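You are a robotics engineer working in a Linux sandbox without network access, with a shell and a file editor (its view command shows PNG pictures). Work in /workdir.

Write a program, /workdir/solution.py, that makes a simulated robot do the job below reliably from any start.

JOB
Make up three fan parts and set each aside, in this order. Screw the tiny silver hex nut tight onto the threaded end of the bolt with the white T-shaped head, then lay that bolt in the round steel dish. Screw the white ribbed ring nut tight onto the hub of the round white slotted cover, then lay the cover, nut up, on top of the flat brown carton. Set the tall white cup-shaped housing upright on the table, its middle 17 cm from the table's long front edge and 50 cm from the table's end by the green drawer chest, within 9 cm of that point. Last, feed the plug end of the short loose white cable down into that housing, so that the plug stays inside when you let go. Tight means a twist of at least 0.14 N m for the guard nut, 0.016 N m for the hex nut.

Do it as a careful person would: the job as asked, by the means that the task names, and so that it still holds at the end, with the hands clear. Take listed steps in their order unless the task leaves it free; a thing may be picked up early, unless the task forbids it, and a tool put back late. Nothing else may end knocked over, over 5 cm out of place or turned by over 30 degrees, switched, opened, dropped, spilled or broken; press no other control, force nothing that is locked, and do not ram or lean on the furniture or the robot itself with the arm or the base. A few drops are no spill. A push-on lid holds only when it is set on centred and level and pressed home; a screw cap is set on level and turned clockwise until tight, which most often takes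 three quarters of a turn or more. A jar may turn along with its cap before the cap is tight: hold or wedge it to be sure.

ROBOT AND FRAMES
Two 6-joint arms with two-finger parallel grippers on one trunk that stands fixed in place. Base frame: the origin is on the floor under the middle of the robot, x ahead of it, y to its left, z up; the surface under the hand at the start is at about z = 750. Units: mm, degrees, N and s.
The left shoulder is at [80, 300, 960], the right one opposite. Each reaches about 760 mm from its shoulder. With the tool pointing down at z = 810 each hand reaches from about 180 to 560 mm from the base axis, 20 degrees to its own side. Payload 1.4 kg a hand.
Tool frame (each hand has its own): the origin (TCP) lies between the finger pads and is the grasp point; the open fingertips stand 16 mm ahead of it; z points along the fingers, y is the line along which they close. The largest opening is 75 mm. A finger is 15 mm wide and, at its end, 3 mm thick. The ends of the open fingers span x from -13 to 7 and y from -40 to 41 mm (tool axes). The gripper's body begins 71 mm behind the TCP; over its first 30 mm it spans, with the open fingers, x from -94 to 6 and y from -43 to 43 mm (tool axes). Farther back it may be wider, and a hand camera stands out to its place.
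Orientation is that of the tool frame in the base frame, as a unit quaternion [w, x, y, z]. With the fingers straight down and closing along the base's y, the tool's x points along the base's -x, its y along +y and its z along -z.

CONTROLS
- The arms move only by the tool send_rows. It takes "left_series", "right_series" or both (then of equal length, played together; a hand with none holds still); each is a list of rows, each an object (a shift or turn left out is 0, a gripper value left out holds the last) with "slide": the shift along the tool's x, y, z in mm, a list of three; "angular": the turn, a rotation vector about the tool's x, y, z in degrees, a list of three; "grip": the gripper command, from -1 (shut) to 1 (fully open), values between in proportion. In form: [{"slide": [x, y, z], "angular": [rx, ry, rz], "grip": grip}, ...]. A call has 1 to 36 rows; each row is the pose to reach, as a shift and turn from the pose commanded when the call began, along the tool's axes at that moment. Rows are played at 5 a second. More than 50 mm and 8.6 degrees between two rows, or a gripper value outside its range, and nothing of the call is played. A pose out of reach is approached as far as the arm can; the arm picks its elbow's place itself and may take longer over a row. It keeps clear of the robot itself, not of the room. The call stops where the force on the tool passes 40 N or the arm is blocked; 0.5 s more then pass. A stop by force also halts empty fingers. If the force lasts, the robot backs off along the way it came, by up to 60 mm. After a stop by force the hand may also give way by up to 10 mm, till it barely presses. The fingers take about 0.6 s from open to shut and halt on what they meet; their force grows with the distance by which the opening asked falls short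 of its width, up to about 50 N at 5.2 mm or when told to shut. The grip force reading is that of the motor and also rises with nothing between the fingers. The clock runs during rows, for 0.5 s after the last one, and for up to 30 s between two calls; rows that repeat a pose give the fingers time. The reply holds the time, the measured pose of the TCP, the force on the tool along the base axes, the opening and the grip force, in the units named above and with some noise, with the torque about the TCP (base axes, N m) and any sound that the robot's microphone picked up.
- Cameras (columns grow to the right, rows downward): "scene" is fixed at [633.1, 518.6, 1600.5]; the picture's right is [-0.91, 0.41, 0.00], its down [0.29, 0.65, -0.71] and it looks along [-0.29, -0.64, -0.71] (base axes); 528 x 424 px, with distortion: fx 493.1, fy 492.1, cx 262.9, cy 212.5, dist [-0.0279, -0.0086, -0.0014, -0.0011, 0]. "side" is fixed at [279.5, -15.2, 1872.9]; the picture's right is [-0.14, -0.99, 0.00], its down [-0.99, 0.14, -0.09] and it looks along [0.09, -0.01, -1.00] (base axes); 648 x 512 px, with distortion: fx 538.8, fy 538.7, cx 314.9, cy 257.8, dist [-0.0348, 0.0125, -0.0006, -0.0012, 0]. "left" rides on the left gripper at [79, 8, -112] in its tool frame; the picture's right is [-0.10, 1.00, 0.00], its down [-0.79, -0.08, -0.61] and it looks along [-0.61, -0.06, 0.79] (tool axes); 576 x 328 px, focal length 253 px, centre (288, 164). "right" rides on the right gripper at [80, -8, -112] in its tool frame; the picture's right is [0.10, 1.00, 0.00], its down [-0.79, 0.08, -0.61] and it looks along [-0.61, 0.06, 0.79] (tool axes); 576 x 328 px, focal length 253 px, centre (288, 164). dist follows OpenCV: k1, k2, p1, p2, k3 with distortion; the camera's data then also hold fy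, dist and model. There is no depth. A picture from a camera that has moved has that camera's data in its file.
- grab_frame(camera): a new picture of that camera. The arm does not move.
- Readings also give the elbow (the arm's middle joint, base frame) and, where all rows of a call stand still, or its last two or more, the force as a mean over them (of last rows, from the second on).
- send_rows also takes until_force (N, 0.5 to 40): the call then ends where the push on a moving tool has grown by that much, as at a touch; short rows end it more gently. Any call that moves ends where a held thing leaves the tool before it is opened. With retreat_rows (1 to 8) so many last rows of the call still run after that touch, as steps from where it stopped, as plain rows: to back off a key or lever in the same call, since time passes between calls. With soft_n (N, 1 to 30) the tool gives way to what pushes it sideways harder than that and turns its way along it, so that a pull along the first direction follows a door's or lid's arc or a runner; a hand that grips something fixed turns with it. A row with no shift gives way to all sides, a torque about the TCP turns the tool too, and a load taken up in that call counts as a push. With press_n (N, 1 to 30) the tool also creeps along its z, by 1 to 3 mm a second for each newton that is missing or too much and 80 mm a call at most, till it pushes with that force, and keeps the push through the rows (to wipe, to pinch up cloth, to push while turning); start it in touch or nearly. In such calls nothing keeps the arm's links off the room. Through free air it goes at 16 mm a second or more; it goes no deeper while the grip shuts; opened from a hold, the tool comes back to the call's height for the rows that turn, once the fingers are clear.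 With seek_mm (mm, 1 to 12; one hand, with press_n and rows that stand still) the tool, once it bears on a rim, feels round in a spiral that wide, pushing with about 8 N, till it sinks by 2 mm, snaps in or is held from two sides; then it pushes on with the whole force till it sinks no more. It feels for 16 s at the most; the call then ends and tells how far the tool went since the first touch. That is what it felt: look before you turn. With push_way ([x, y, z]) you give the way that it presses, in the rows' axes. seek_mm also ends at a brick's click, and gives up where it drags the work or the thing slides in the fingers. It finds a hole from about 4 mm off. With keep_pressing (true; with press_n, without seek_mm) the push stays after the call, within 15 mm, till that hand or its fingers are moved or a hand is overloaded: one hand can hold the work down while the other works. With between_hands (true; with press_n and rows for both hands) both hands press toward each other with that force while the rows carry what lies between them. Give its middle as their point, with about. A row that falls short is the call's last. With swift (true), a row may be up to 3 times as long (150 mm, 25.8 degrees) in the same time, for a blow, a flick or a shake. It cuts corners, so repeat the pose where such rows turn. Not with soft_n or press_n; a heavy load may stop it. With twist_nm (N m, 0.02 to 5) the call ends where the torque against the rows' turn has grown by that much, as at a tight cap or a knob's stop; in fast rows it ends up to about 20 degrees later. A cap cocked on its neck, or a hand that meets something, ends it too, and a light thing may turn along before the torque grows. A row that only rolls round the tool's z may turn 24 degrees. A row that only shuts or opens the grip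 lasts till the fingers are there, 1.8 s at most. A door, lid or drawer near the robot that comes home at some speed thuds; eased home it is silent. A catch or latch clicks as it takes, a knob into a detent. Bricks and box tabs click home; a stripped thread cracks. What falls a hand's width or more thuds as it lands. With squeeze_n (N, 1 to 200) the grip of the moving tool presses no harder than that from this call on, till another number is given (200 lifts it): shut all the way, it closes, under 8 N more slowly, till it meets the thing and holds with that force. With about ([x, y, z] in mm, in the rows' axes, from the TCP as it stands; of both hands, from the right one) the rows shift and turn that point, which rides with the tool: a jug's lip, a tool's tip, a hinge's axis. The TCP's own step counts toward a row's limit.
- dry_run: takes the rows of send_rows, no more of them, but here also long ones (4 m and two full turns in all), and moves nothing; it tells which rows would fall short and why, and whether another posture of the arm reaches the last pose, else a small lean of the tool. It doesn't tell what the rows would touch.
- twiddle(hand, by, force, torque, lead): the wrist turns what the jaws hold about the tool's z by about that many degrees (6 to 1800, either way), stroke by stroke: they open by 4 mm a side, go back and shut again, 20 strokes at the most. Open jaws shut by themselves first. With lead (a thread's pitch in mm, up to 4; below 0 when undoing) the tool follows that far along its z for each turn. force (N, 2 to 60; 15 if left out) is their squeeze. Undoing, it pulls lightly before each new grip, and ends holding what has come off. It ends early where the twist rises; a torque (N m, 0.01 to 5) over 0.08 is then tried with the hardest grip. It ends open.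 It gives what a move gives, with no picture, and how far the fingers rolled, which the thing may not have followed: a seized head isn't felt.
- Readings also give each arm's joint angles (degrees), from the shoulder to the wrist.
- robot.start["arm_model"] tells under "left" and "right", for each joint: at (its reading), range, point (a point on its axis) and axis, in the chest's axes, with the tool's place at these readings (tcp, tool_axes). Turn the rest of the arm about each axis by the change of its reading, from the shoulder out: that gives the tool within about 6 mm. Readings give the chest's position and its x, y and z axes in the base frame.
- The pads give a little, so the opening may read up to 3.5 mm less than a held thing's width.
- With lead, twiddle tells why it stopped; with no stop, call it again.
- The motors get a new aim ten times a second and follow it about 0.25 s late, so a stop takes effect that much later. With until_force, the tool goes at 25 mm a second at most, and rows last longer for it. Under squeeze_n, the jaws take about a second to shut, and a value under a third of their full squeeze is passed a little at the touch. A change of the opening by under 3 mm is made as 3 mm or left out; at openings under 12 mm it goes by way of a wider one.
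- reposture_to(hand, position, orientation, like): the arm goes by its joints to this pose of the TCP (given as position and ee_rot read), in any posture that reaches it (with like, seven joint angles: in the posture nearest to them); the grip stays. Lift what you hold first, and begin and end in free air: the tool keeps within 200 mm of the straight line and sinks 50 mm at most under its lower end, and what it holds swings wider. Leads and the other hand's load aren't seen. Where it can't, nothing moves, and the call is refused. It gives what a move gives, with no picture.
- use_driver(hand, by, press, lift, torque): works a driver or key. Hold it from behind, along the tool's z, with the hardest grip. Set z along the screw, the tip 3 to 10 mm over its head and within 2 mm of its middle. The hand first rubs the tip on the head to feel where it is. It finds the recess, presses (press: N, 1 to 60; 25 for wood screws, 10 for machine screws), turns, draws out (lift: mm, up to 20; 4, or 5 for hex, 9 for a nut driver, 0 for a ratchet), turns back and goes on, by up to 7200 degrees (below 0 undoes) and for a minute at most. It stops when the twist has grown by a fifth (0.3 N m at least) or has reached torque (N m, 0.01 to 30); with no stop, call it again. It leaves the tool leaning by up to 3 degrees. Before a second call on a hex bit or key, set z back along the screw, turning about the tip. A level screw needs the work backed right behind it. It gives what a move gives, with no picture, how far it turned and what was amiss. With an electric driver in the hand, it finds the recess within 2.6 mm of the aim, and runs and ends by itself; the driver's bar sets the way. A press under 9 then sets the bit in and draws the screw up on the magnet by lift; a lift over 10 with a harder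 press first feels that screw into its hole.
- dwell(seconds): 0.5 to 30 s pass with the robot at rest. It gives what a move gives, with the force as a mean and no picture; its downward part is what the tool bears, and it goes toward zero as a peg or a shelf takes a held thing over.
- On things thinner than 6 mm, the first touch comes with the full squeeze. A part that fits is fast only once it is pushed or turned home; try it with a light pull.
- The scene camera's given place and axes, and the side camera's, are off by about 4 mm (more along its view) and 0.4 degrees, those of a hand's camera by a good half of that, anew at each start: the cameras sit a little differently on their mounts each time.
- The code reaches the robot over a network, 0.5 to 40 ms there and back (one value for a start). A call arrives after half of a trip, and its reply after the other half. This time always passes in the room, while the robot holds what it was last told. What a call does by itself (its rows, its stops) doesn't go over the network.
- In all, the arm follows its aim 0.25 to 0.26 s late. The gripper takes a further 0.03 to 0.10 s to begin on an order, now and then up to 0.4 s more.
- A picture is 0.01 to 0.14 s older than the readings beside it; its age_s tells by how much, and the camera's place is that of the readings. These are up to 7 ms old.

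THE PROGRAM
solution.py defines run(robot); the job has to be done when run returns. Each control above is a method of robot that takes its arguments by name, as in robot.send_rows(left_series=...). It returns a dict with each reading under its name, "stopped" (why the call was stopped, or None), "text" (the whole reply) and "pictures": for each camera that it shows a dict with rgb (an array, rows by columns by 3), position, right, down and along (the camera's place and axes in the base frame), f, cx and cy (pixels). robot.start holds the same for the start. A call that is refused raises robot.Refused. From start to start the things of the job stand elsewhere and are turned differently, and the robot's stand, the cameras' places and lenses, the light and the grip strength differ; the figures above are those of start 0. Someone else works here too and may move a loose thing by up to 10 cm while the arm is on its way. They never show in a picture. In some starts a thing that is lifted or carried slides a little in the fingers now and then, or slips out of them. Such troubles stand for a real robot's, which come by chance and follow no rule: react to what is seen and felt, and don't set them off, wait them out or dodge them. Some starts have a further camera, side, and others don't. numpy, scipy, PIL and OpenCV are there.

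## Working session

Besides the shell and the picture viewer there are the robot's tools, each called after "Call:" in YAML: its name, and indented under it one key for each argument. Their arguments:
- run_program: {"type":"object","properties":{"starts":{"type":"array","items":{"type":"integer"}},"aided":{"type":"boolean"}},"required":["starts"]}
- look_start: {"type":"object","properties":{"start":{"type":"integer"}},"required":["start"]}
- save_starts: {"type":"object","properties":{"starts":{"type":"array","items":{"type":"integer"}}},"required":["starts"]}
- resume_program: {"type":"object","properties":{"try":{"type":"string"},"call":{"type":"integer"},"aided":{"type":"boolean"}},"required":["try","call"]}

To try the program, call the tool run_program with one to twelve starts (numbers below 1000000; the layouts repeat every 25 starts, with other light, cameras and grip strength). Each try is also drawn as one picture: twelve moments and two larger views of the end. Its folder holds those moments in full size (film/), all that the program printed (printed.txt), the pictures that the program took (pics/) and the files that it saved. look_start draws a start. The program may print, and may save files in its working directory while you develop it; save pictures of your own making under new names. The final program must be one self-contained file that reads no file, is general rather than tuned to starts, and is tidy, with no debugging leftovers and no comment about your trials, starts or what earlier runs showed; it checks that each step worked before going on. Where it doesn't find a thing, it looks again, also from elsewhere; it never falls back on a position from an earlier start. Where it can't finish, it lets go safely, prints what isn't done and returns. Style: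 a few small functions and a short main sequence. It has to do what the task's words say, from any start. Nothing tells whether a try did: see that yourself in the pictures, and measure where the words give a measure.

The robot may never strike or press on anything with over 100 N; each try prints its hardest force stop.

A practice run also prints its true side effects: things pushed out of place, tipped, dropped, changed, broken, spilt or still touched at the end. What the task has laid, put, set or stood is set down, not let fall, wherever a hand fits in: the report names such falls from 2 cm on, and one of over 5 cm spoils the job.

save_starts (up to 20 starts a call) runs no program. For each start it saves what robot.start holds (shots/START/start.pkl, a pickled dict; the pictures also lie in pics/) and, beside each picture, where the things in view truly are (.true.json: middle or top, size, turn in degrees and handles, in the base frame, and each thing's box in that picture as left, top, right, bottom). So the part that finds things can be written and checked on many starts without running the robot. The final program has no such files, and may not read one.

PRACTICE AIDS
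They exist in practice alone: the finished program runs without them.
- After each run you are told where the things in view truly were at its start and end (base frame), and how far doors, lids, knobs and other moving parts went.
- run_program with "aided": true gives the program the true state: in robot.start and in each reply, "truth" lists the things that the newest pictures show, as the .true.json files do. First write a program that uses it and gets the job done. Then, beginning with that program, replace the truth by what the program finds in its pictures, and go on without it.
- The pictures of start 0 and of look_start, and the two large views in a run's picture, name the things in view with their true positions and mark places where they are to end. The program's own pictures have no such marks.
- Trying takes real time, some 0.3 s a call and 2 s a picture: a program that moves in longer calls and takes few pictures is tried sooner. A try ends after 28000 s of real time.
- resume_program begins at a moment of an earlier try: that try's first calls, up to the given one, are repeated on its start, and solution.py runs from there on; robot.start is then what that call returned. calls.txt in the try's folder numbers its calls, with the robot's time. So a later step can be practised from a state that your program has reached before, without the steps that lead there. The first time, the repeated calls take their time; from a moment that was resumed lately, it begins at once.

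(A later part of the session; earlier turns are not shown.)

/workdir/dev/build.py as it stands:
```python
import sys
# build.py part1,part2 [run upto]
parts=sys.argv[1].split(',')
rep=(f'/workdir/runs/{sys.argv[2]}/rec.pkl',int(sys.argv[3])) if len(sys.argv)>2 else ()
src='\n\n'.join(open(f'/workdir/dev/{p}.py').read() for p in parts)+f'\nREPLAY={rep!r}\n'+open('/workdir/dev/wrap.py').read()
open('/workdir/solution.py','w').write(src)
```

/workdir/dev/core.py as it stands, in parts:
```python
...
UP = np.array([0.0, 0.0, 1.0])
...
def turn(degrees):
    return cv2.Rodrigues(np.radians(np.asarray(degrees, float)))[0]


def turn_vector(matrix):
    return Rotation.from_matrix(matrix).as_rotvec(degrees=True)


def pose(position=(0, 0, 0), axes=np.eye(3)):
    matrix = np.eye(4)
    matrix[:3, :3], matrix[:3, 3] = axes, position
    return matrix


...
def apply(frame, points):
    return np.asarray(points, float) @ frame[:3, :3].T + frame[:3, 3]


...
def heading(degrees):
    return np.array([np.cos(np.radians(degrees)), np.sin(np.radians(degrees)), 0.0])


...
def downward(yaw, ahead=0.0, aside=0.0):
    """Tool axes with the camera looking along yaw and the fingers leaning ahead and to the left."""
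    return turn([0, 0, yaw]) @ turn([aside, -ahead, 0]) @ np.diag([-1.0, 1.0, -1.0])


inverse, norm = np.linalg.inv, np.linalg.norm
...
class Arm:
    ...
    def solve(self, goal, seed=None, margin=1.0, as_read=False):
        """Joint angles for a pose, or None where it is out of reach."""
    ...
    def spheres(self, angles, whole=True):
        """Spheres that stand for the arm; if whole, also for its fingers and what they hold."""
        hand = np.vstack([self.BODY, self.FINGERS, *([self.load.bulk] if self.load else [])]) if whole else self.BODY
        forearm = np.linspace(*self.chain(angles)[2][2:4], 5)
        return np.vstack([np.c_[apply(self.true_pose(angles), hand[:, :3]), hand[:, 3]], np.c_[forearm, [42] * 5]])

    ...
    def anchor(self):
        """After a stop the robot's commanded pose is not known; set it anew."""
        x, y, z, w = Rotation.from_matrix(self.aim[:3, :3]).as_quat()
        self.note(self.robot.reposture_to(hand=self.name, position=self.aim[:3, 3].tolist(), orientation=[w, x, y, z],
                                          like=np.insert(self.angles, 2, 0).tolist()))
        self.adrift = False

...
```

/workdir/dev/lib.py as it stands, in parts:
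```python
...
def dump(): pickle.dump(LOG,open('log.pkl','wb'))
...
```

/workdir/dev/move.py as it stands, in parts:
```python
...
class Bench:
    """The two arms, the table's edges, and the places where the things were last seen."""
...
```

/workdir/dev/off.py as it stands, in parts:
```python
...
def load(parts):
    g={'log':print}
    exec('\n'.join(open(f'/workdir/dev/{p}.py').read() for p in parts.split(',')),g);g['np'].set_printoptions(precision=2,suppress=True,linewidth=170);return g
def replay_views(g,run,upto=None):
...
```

View /workdir/v/a.png

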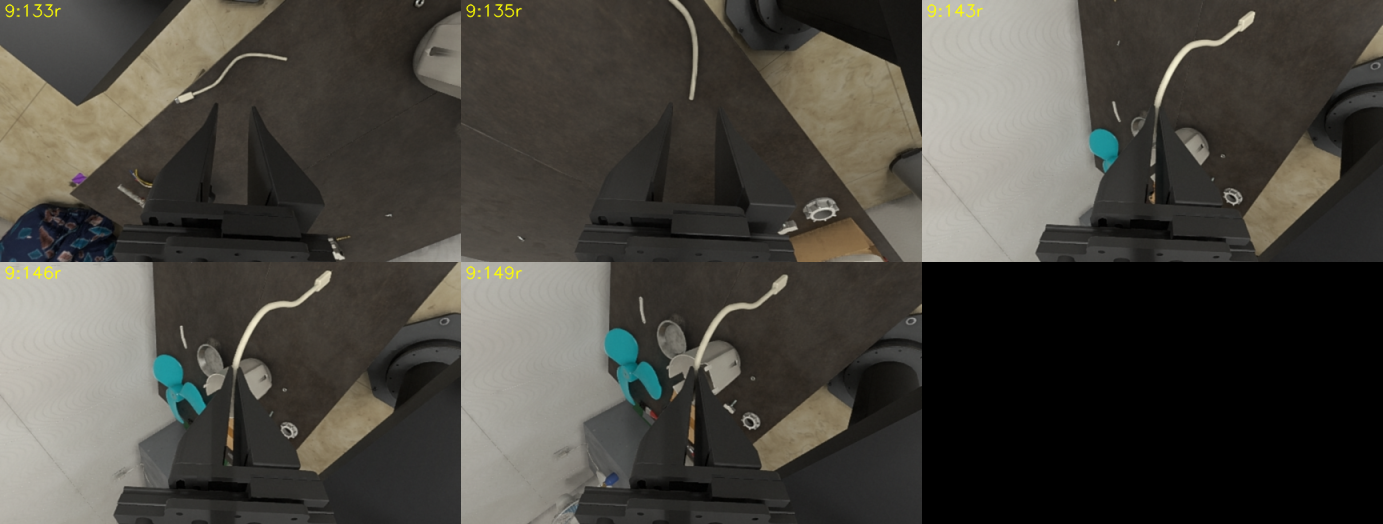

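```bash
cd /workdir/dev; python3 - <<'E'
from off import *
import numpy as np
st,calls=pickle.load(open('/workdir/runs/025_start10/rec.pkl','rb'))
for i in (80,86,89,90,91,92):
    n,k,d=calls[i]
    print(i+1,d['right_joint angles'],[x for x in d['text'].split('\n') if not x.startswith(('left_','right_','time','chest'))],[key for key in d if not key.startswith(('left_','right_'))])
    if n=='send_rows':print('   ',np.round([r['slide'] for r in k['right_series']][-3:],1).tolist())
print(calls[90][2]['text'])
E
sed -n 88,94p ../runs/025_start10/calls.txt
```

```text
81 [-2.4, 4.5, 0.0, 117.3, 57.3, 88.0, 5.0] [] ['stopped', 'text', 'time', 'chest position', 'chest axes', 'truth', 'pictures']
87 [18.7, -14.1, 0.0, 150.5, 10.0, 89.7, 10.7] ["right joints allow a turn about the tool's z of: [110.0, -140.0]"] ['stopped', 'text', 'time', "right joints allow a turn about the tool's z of", 'chest position', 'chest axes', 'truth', 'pictures']
    [[75.5, 217.4, 115.6], [75.5, 217.4, 115.6], [75.5, 217.4, 115.6]]
90 [18.8, -5.3, 0.0, 155.6, -4.4, 89.8, 10.8] ["right hand out of reach, approached as far as the arm can: row 4 (row 4: the arm would meet the robot's body; short by 5.0 mm and 0.0 degrees)", "right joints allow a turn about the tool's z of: [110.0, -140.0]"] ['stopped', 'text', 'time', 'right hand out of reach, approached as far as the arm can', "right joints allow a turn about the tool's z of", 'chest position', 'chest axes', 'truth', 'pictures']
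    [[24.1, -3.1, 40.9], [24.1, -3.1, 40.9], [24.1, -3.1, 40.9]]
91 [18.8, -5.3, 0.0, 155.6, -4.4, 89.8, 10.8] ["right hand out of reach, approached as far as the arm can: row 1 (row 1: the arm would meet the robot's body; short by 8.0 mm and 0.0 degrees)", "right joints allow a turn about the tool's z of: [110.0, -140.0]"] ['stopped', 'text', 'time', 'right hand out of reach, approached as far as the arm can', "right joints allow a turn about the tool's z of", 'chest position', 'chest axes', 'truth', 'pictures']
    [[6.0, -0.6, 6.1], [5.8, -1.3, 5.6], [5.9, -1.1, 5.7]]
92 [19.2, -4.4, 0.0, 155.8, -4.7, 90.1, 11.0] ["right joints allow a turn about the tool's z of: [110.0, -140.0]"] ['stopped', 'text', 'time', "right joints allow a turn about the tool's z of", 'chest position', 'chest axes', 'truth', 'pictures']
    [[0.1, 0.5, 0.4], [-0.1, -0.2, -0.2], [-0.0, 0.0, 0.0]]
93 [19.2, -4.4, 0.0, 155.7, -4.7, 90.1, 11.0] ["right hand out of reach, approached as far as the arm can: row 2 (row 2: the arm would meet the robot's body; short by 5.0 mm and 0.0 degrees)", "right joints allow a turn about the tool's z of: [110.0, -140.0]"] ['stopped', 'text', 'time', 'right hand out of reach, approached as far as the arm can', "right joints allow a turn about the tool's z of", 'chest position', 'chest axes', 'truth', 'pictures']
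    [[7.0, -1.2, 9.9], [7.0, -1.2, 9.9], [7.0, -1.2, 9.9]]
time: 187.1
left_position: [236.1, 417.0, 969.2]
left_ee_rot: [-0.016, -0.256, 0.966, -0.023]
left_ft_force: [-1.1, -2.1, -2.5]
left_moment: [0.03, -0.03, 0.04]
left_grip_width: 75.0
left_grip_force: 0.1
left_joint angles: [-34.2, -1.3, 0.0, 108.8, 75.0, 88.1, -4.6]
left_elbow: [72.0, 308.0, 1224.0]
right_position: [310.7, -205.3, 816.6]
right_ee_rot: [0.282, -0.067, 0.954, 0.077]
right_ft_force: [-0.1, -0.7, 3.1]
right_moment: [0.0, 0.03, 0.01]
right_grip_width: 71.9
right_grip_force: 0.0
right_joint angles: [18.8, -5.3, 0.0, 155.6, -4.4, 89.8, 10.8]
right_elbow: [56.0, -301.1, 1223.0]
right hand out of reach, approached as far as the arm can: row 1 (row 1: the arm would meet the robot's body; short by 8.0 mm and 0.0 degrees)
right joints allow a turn about the tool's z of: [110.0, -140.0]
chest position: [0.0, -0.0, 960.1]
chest axes: [[1.0, 0.0, 0.0], [0.0, 1.0, 0.0], [0.0, 0.0, 1.0]]
88 182.9 s grab_frame
89 185.0 s send_rows
90 186.3 s send_rows
91 187.1 s send_rows
92 190.4 s send_rows
93 191.3 s send_rows
94 193.3 s send_rows
```

```bash
cd /workdir/dev
python3 - <<'E'
from off import *
import glob,collections,re
for f in sorted(glob.glob('/workdir/runs/02[3-5]_*/rec.pkl')):
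    st,calls=pickle.load(open(f,'rb'));C=collections.defaultdict(list)
    for i,(n,k,d) in enumerate(calls):
        if n=='grab_frame':continue
        for x in d['text'].split('\n'):
            if not x.startswith(('left_','right_','time','chest')) and 'joints allow' not in x:C[re.sub(r'[\d.]+','#',x)[:140]].append(i+1)
    print(f[14:-8],{k:v[:6] for k,v in C.items()})
E
cat > x3.py <<'E'
def run(robot):
    b=Bench(robot);rng=np.random.default_rng(int(abs(robot.start['left_position'][0])*10));out=[]
    while len(out)<600:
        a=b.arms[len(out)%2];az=-a.side*rng.uniform(-40,80);p=a.points[0]*[1,1,0]+rng.uniform(150,400)*heading(az)+rng.uniform(755,1000)*UP
        f=pose(p,downward(az+rng.choice([0,0,1])*rng.uniform(-60,60),rng.choice([0,1,1,1])*rng.uniform(-10,80))@turn([0,0,rng.choice([0,1])*rng.uniform(-110,110)]))
        q=a.solve(f,margin=0,as_read=True)
        if q is None or (q[2]<125 and rng.random()<.8):continue
        s=inverse(a.aim)@f
        try:t=REC.robot.dry_run(**{a.name+'_series':[dict(slide=s[:3,3].tolist(),angular=turn_vector(s[:3,:3]).tolist())]})['text']
        except Exception as e:t='EXC'+str(e)
        out.append((a.name,f,q,t))
    pickle.dump(out,open('dry.pkl','wb'))
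E
python3 build.py core,see,move,job,x3
```

```text
023_start0 {}
023_start10 {}
023_start12 {}
023_start14 {}
023_start2 {}
023_start5 {}
024_start0 {}
024_start5 {}
024_start7 {}
024_start9 {}
025_start10 {"stopped in row # (right hand): the force on the tool changed by as much as was asked; the commanded pose now lies on the row's line, as far ": [75], "right hand out of reach, approached as far as the arm can: row # (row #: the arm would meet the robot's body; short by # mm and # degrees)": [90, 91, 93]}
025_start14 {}
025_start19 {}
025_start3 {'right hand out of reach, approached as far as the arm can: row # (row #: the arm would meet the other arm; short by # mm and # degrees)': [156, 159], 'left hand out of reach, approached as far as the arm can: row # (row #: the arm would meet the other arm; short by # mm and # degrees)': [161], "right hand out of reach, approached as far as the arm can: row # (row #: the arm can't take that pose from this posture; short by # mm and #": [162]}
025_start9 {}
```

Call:
run_program:
  starts: [0,3]
  aided: true

```text
start 0: the program ran to its end; ended at 3 s after 600 calls; force stops 0; side effects: none; picture: runs/026_start0/film.png
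truly, at the start (base frame, mm): wing bolt middle [310.0, 41.0, 755.0], turned 0.0 degrees; steel screw dish top [570.0, 0.0, 751.0], turned -90.0 degrees; front cover middle [343.0, -184.0, 765.0], turned -136.0 degrees; flat carton middle [350.0, 190.0, 775.0], turned 0.0 degrees; motor cowl middle [546.0, -222.0, 831.0], turned -150.0 degrees; table's front leaf top [310.0, -30.0, 750.0], turned -90.0 degrees; cable plug middle [387.0, -392.0, 753.0], turned 80.0 degrees; white cable middle [393.0, -294.0, 752.0]; insulating tape middle [490.0, 310.0, 759.0], turned -90.0 degrees; pliers middle [301.0, 362.0, 758.0], turned 0.0 degrees; paint brush middle [560.0, 405.0, 757.0], turned 7.0 degrees; crank wheel middle [309.0, -532.0, 785.0], turned to 0.0 degrees (shut 0.0, open 360.0); hex nut middle [310.0, -70.0, 753.0], turned -90.0 degrees; guard nut middle [390.0, -50.0, 757.0], turned -90.0 degrees; fan motor middle [313.0, -573.0, 789.0], turned -90.0 degrees; swing knob middle [617.0, -489.0, 758.0], turned -113.0 degrees
truly, at the end (base frame, mm): wing bolt middle [310.0, 41.0, 755.0], turned 0.0 degrees; steel screw dish top [570.0, 0.0, 751.0], turned -90.0 degrees; front cover middle [343.0, -184.0, 765.0], turned -136.0 degrees; flat carton middle [350.0, 190.0, 775.0], turned 0.0 degrees; motor cowl middle [546.0, -222.0, 831.0], turned -150.0 degrees; table's front leaf top [310.0, -30.0, 750.0], turned -90.0 degrees; cable plug middle [387.0, -392.0, 753.0], turned 80.0 degrees; white cable middle [393.0, -294.0, 752.0]; insulating tape middle [490.0, 310.0, 759.0], turned -90.0 degrees; pliers middle [301.0, 362.0, 758.0], turned 0.0 degrees; paint brush middle [560.0, 405.0, 757.0], turned 7.0 degrees; crank wheel middle [309.0, -532.0,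 785.0], turned to 0.0 degrees (shut 0.0, open 360.0); hex nut middle [310.0, -70.0, 753.0], turned -90.0 degrees; guard nut middle [390.0, -50.0, 757.0], turned -90.0 degrees; fan motor middle [313.0, -573.0, 789.0], turned -90.0 degrees; swing knob middle [617.0, -489.0, 758.0], turned -113.0 degrees
truly, parts that move: crank wheel turns from 0 (shut) to 360 (open) degrees: 0 at the start, 0 to 0 on the way, 0 at the end

start 3: the program ran to its end; ended at 22 s after 600 calls; force stops 0; side effects: none; picture: runs/026_start3/film.png
truly, at the start (base frame, mm): wing bolt middle [410.0, 141.0, 755.0], turned 0.0 degrees; steel screw dish top [670.0, 100.0, 751.0], turned -90.0 degrees; front cover middle [350.0, -72.0, 765.0], turned 107.0 degrees; flat carton middle [450.0, 290.0, 775.0], turned 0.0 degrees; motor cowl middle [646.0, -122.0, 831.0], turned -150.0 degrees; table's front leaf top [410.0, 70.0, 750.0], turned -90.0 degrees; cable plug middle [322.0, -183.0, 756.0], turned -132.0 degrees; crank wheel middle [409.0, -432.0, 785.0], turned to 0.0 degrees (shut 0.0, open 360.0); pliers middle [401.0, 462.0, 758.0], turned 0.0 degrees; fan motor middle [413.0, -473.0, 789.0], turned -90.0 degrees; white cable middle [261.0, -248.0, 720.0]; white motor lead middle [380.0, -504.0, 762.0]; yellow motor lead middle [378.0, -503.0, 758.0]; red motor lead middle [388.0, -506.0, 758.0]; blue motor lead middle [380.0, -509.0, 754.0]; insulating tape middle [590.0, 410.0, 759.0], turned -90.0 degrees
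truly, at the end (base frame, mm): wing bolt middle [410.0, 141.0, 755.0], turned 0.0 degrees; steel screw dish top [670.0, 100.0, 751.0], turned -90.0 degrees; front cover middle [350.0, -72.0, 765.0], turned 107.0 degrees; flat carton middle [450.0, 290.0, 775.0], turned 0.0 degrees; motor cowl middle [646.0, -122.0, 831.0], turned -150.0 degrees; table's front leaf top [410.0, 70.0, 750.0], turned -90.0 degrees; cable plug middle [322.0, -183.0, 756.0], turned -132.0 degrees; crank wheel middle [409.0, -432.0, 785.0], turned to 0.0 degrees (shut 0.0, open 360.0); pliers middle [401.0, 462.0, 758.0], turned 0.0 degrees; fan motor middle [413.0, -473.0, 789.0], turned -90.0 degrees; white cable middle [261.0, -248.0, 720.0]; white motor lead middle [380.0, -504.0, 762.0]; yellow motor lead middle [378.0, -503.0, 758.0]; red motor lead middle [388.0, -506.0, 758.0]; blue motor lead middle [380.0, -509.0, 754.0]; insulating tape middle [590.0, 410.0, 759.0], turned -90.0 degrees
truly, parts that move: crank wheel turns from 0 (shut) to 360 (open) degrees: 0 at the start, 0 to 0 on the way, 0 at the end
```

```bash
cd /workdir/dev; cat > t23.py <<'E'
from off import *
import collections,re
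g=load('core,see,move,job');globals().update(g)
A,_=replay_views(g,'026_start0',0)
D=[x for r in('0','3') for x in pickle.load(open(f'/workdir/runs/026_start{r}/dry.pkl','rb'))]
C=collections.Counter(re.sub(r'[-\d.]+','#',t)[:230] for _,_,_,t in D)
for k,v in C.most_common(5):print(v,repr(k))
bad=np.array(["robot's body" in t or 'itself' in t for *_,t in D]);ok=np.array(['short' not in t for *_,t in D]);print(bad.sum(),ok.sum())
print(A['left'].points)
ims=[]
for pt in([79,0,-112],[0,0,-150],[-44,0,-250],[0,0,0]):
    im=np.full((400,400,3),255,np.uint8)
    for (n,f,q,t),b_,o in zip(D,bad,ok):
        p=apply(f,pt)
        if b_ or o:cv2.circle(im,(int(p[0]),int(1150-p[2])),2,(0,0,255) if b_ else (0,160,0),-1)
    ims.append(im)
im=np.full((400,400,3),255,np.uint8)
for (n,f,q,t),b_,o in zip(D,bad,ok):
    if b_ or o:cv2.circle(im,(int((q[2]-80)*4),int(200-2*q[3])),2,(0,0,255) if b_ else (0,160,0),-1)
ims[-1]=im
cv2.imwrite('/workdir/v/a.png',np.hstack(ims))
E
python3 t23.py
```

```text
913 'every row is in reach'
78 "left hand would fall short: row # (row #: the arm would meet the robot's body; short by # mm and # degrees; no clear posture reaches the last pose from here; it does with the tool turned by [#, #, #] degrees about the base axes)"
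70 "right hand would fall short: row # (row #: the arm would meet the robot's body; short by # mm and # degrees; no clear posture reaches the last pose from here; it does with the tool turned by [#, #, #] degrees about the base axes)"
69 "right hand would fall short: row # (row #: the arm would meet the robot's body; short by # mm and # degrees; no clear posture reaches the last pose from here)"
63 "left hand would fall short: row # (row #: the arm would meet the robot's body; short by # mm and # degrees; no clear posture reaches the last pose from here)"
287 913
[[  59.9  299.9  919.1]
 [  79.9  299.9  960. ]
 [ 198.7  299.9 1195.7]
 [ 441.   299.8 1125.7]
 [ 481.3  299.9 1052.1]
 [ 442.2  300.1 1016.4]]
```

View /workdir/v/a.png

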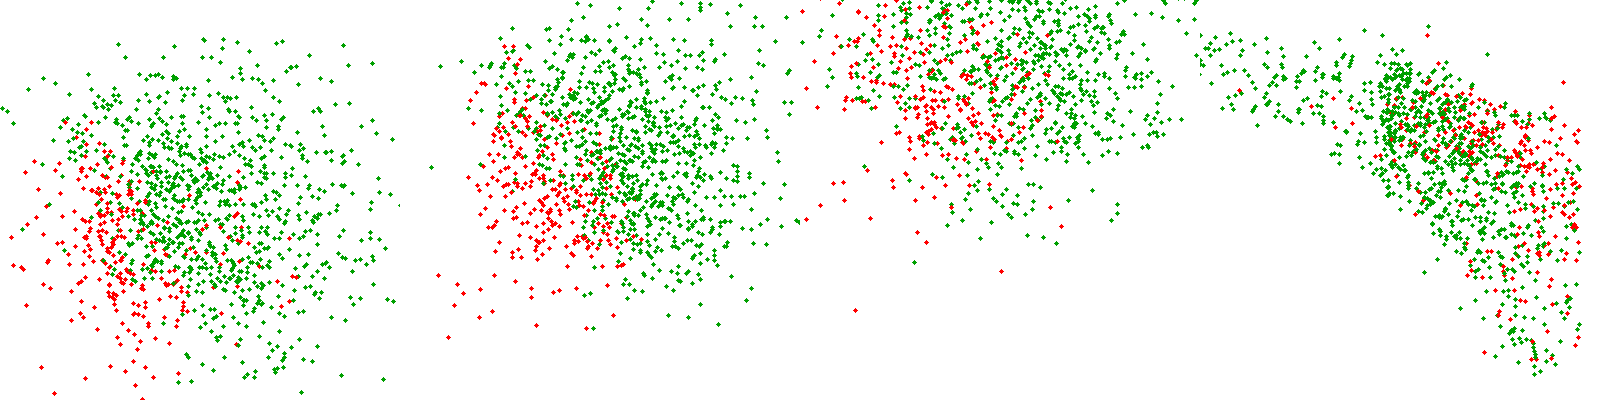

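```bash
cd /workdir/dev; cat > t24.py <<'E'
from off import *
g=load('core,see,move,job');globals().update(g)
from scipy.optimize import differential_evolution
A,_=replay_views(g,'026_start0',0)
for a in A.values():a.errors=a.errors*0
D=[x for r in('0','3') for x in pickle.load(open(f'/workdir/runs/026_start{r}/dry.pkl','rb'))]
bad=np.array(["robot's body" in t for *_,t in D])
S=np.array([A[n].spheres(q) for n,f,q,t in D]);S[...,1]=abs(S[...,1])
def dist(p):
    X,Z0,Z1,Y,R,H=p[:6];x,y,z,r=np.moveaxis(S,2,0);r=r.copy();r[:,3]+=p[6];r[:,8:]+=p[7];r[:,5:8]+=p[8]
    d=np.sqrt(np.maximum(x-X,0)**2+np.maximum(y-Y,0)**2+np.maximum(abs(z-(Z0+Z1)/2)-(Z1-Z0)/2,0)**2)-r
    c=np.hypot(np.maximum(np.hypot(x-60,y-300)-R,0),np.maximum(abs(z-(880+H)/2)-(H-880)/2,0))-r
    return np.minimum(d,c)
def cost(p):
    d=dist(p).min(1);return np.log1p(np.exp(np.clip(np.where(bad,d,-d)/3,-30,30))).clip(0,4).sum()
r=differential_evolution(cost,[(80,200),(760,900),(860,980),(300,600),(0,120),(900,1100),(-20,20),(-20,25),(-15,15)],seed=1,maxiter=60,popsize=12);p=r.x;print(p,r.fun)
d=dist(p);m=d.min(1);print('bad with d>0,5,10,20',[(bad&(m>t)).sum() for t in(0,5,10,20)],'ok with d<0',(~bad&(m<0)).sum(),'which',np.bincount(d.argmin(1)[bad]))
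for i in np.nonzero(bad&(m>5))[0]:print(D[i][2],D[i][1][:3,3],round(m[i]),D[i][3][40:110])
E
python3 t24.py
```

```text
[168.19 761.4  860.   455.88  63.07 980.49 -10.39 -20.     0.86] 158.22500055312366
bad with d>0,5,10,20 [np.int64(31), np.int64(16), np.int64(7), np.int64(3)] ok with d<0 34 which [18 12  7 82 42 31 22 73]
[-32.58 -56.98 140.81  57.4   89.99  -0.01] [187.96 381.71 974.9 ] 15 : the arm would meet the robot's body; short by 56.0 mm and 11.0 degre
[-39.37  -1.7  148.01  23.71  96.47  32.63] [220.28 425.26 808.63] 10 : the arm would meet the robot's body; short by 7.0 mm and 2.0 degrees
[ 12.54 -59.57 138.77  55.74  85.62  -4.36] [ 214.73 -256.05  997.87] 23 1: the arm would meet the robot's body; short by 34.0 mm and 7.0 degre
[ 70.68 -55.23 161.52  14.4   88.64   3.45] [132.86  71.86 939.13] 17 : the arm would meet the robot's body; short by 129.0 mm and 32.0 degr
[ 75.22   5.85 136.85  82.29 151.49  31.7 ] [ 214.49 -243.9   967.73] 29 1: the arm would meet the robot's body; short by 33.0 mm and 15.0 degr
[-22.55 -31.76 150.41  32.18  87.96  11.83] [ 254.11 -364.52  889.19] 5 1: the arm would meet the robot's body; short by 14.0 mm and 4.0 degre
[ 55.8   10.47 138.56  19.64  91.92 -72.17] [256.29  95.66 803.58] 14 : the arm would meet the robot's body; short by 23.0 mm and 11.0 degre
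[-42.84 -32.96 172.87  10.74  78.98  83.91] [248.91 373.08 830.92] 7 : the arm would meet the robot's body; short by 24.0 mm and 17.0 degre
[ 54.74  16.95 142.7    3.16  92.73 -62.01] [265.13 -91.03 769.87] 7 1: the arm would meet the robot's body; short by 10.0 mm and 5.0 degre
[ 54.45 -43.38 141.38  52.66  90.    -0.  ] [ 158.34 -162.56  946.08] 7 1: the arm would meet the robot's body; short by 60.0 mm and 13.0 degr
[ 51.81  21.84 127.97  30.2   90.    -0.  ] [214.21 103.97 783.1 ] 8 : the arm would meet the robot's body; short by 4.0 mm and 1.0 degrees
[-10.46  -5.43 148.08  37.35  90.    20.13] [ 210.42 -312.47  824.06] 6 1: the arm would meet the robot's body; short by 11.0 mm and 2.0 degre
[ 41.31 -52.78 137.4   59.88  86.96   6.58] [164.9  189.33 981.74] 30 : the arm would meet the robot's body; short by 60.0 mm and 11.0 degre
[-43.8    4.67 141.42  33.91  90.    37.5 ] [218.   414.17 812.9 ] 7 : the arm would meet the robot's body; short by 6.0 mm and 2.0 degrees
[ 70.85 -45.06 163.17  37.22 160.46  64.01] [238.16 224.52 924.17] 5 : the arm would meet the robot's body; short by 16.0 mm and 6.0 degree
[ 34.44 -56.93 142.17  47.81  89.99  -0.01] [211.36 196.11 987.88] 9 : the arm would meet the robot's body; short by 41.0 mm and 10.0 degre
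```

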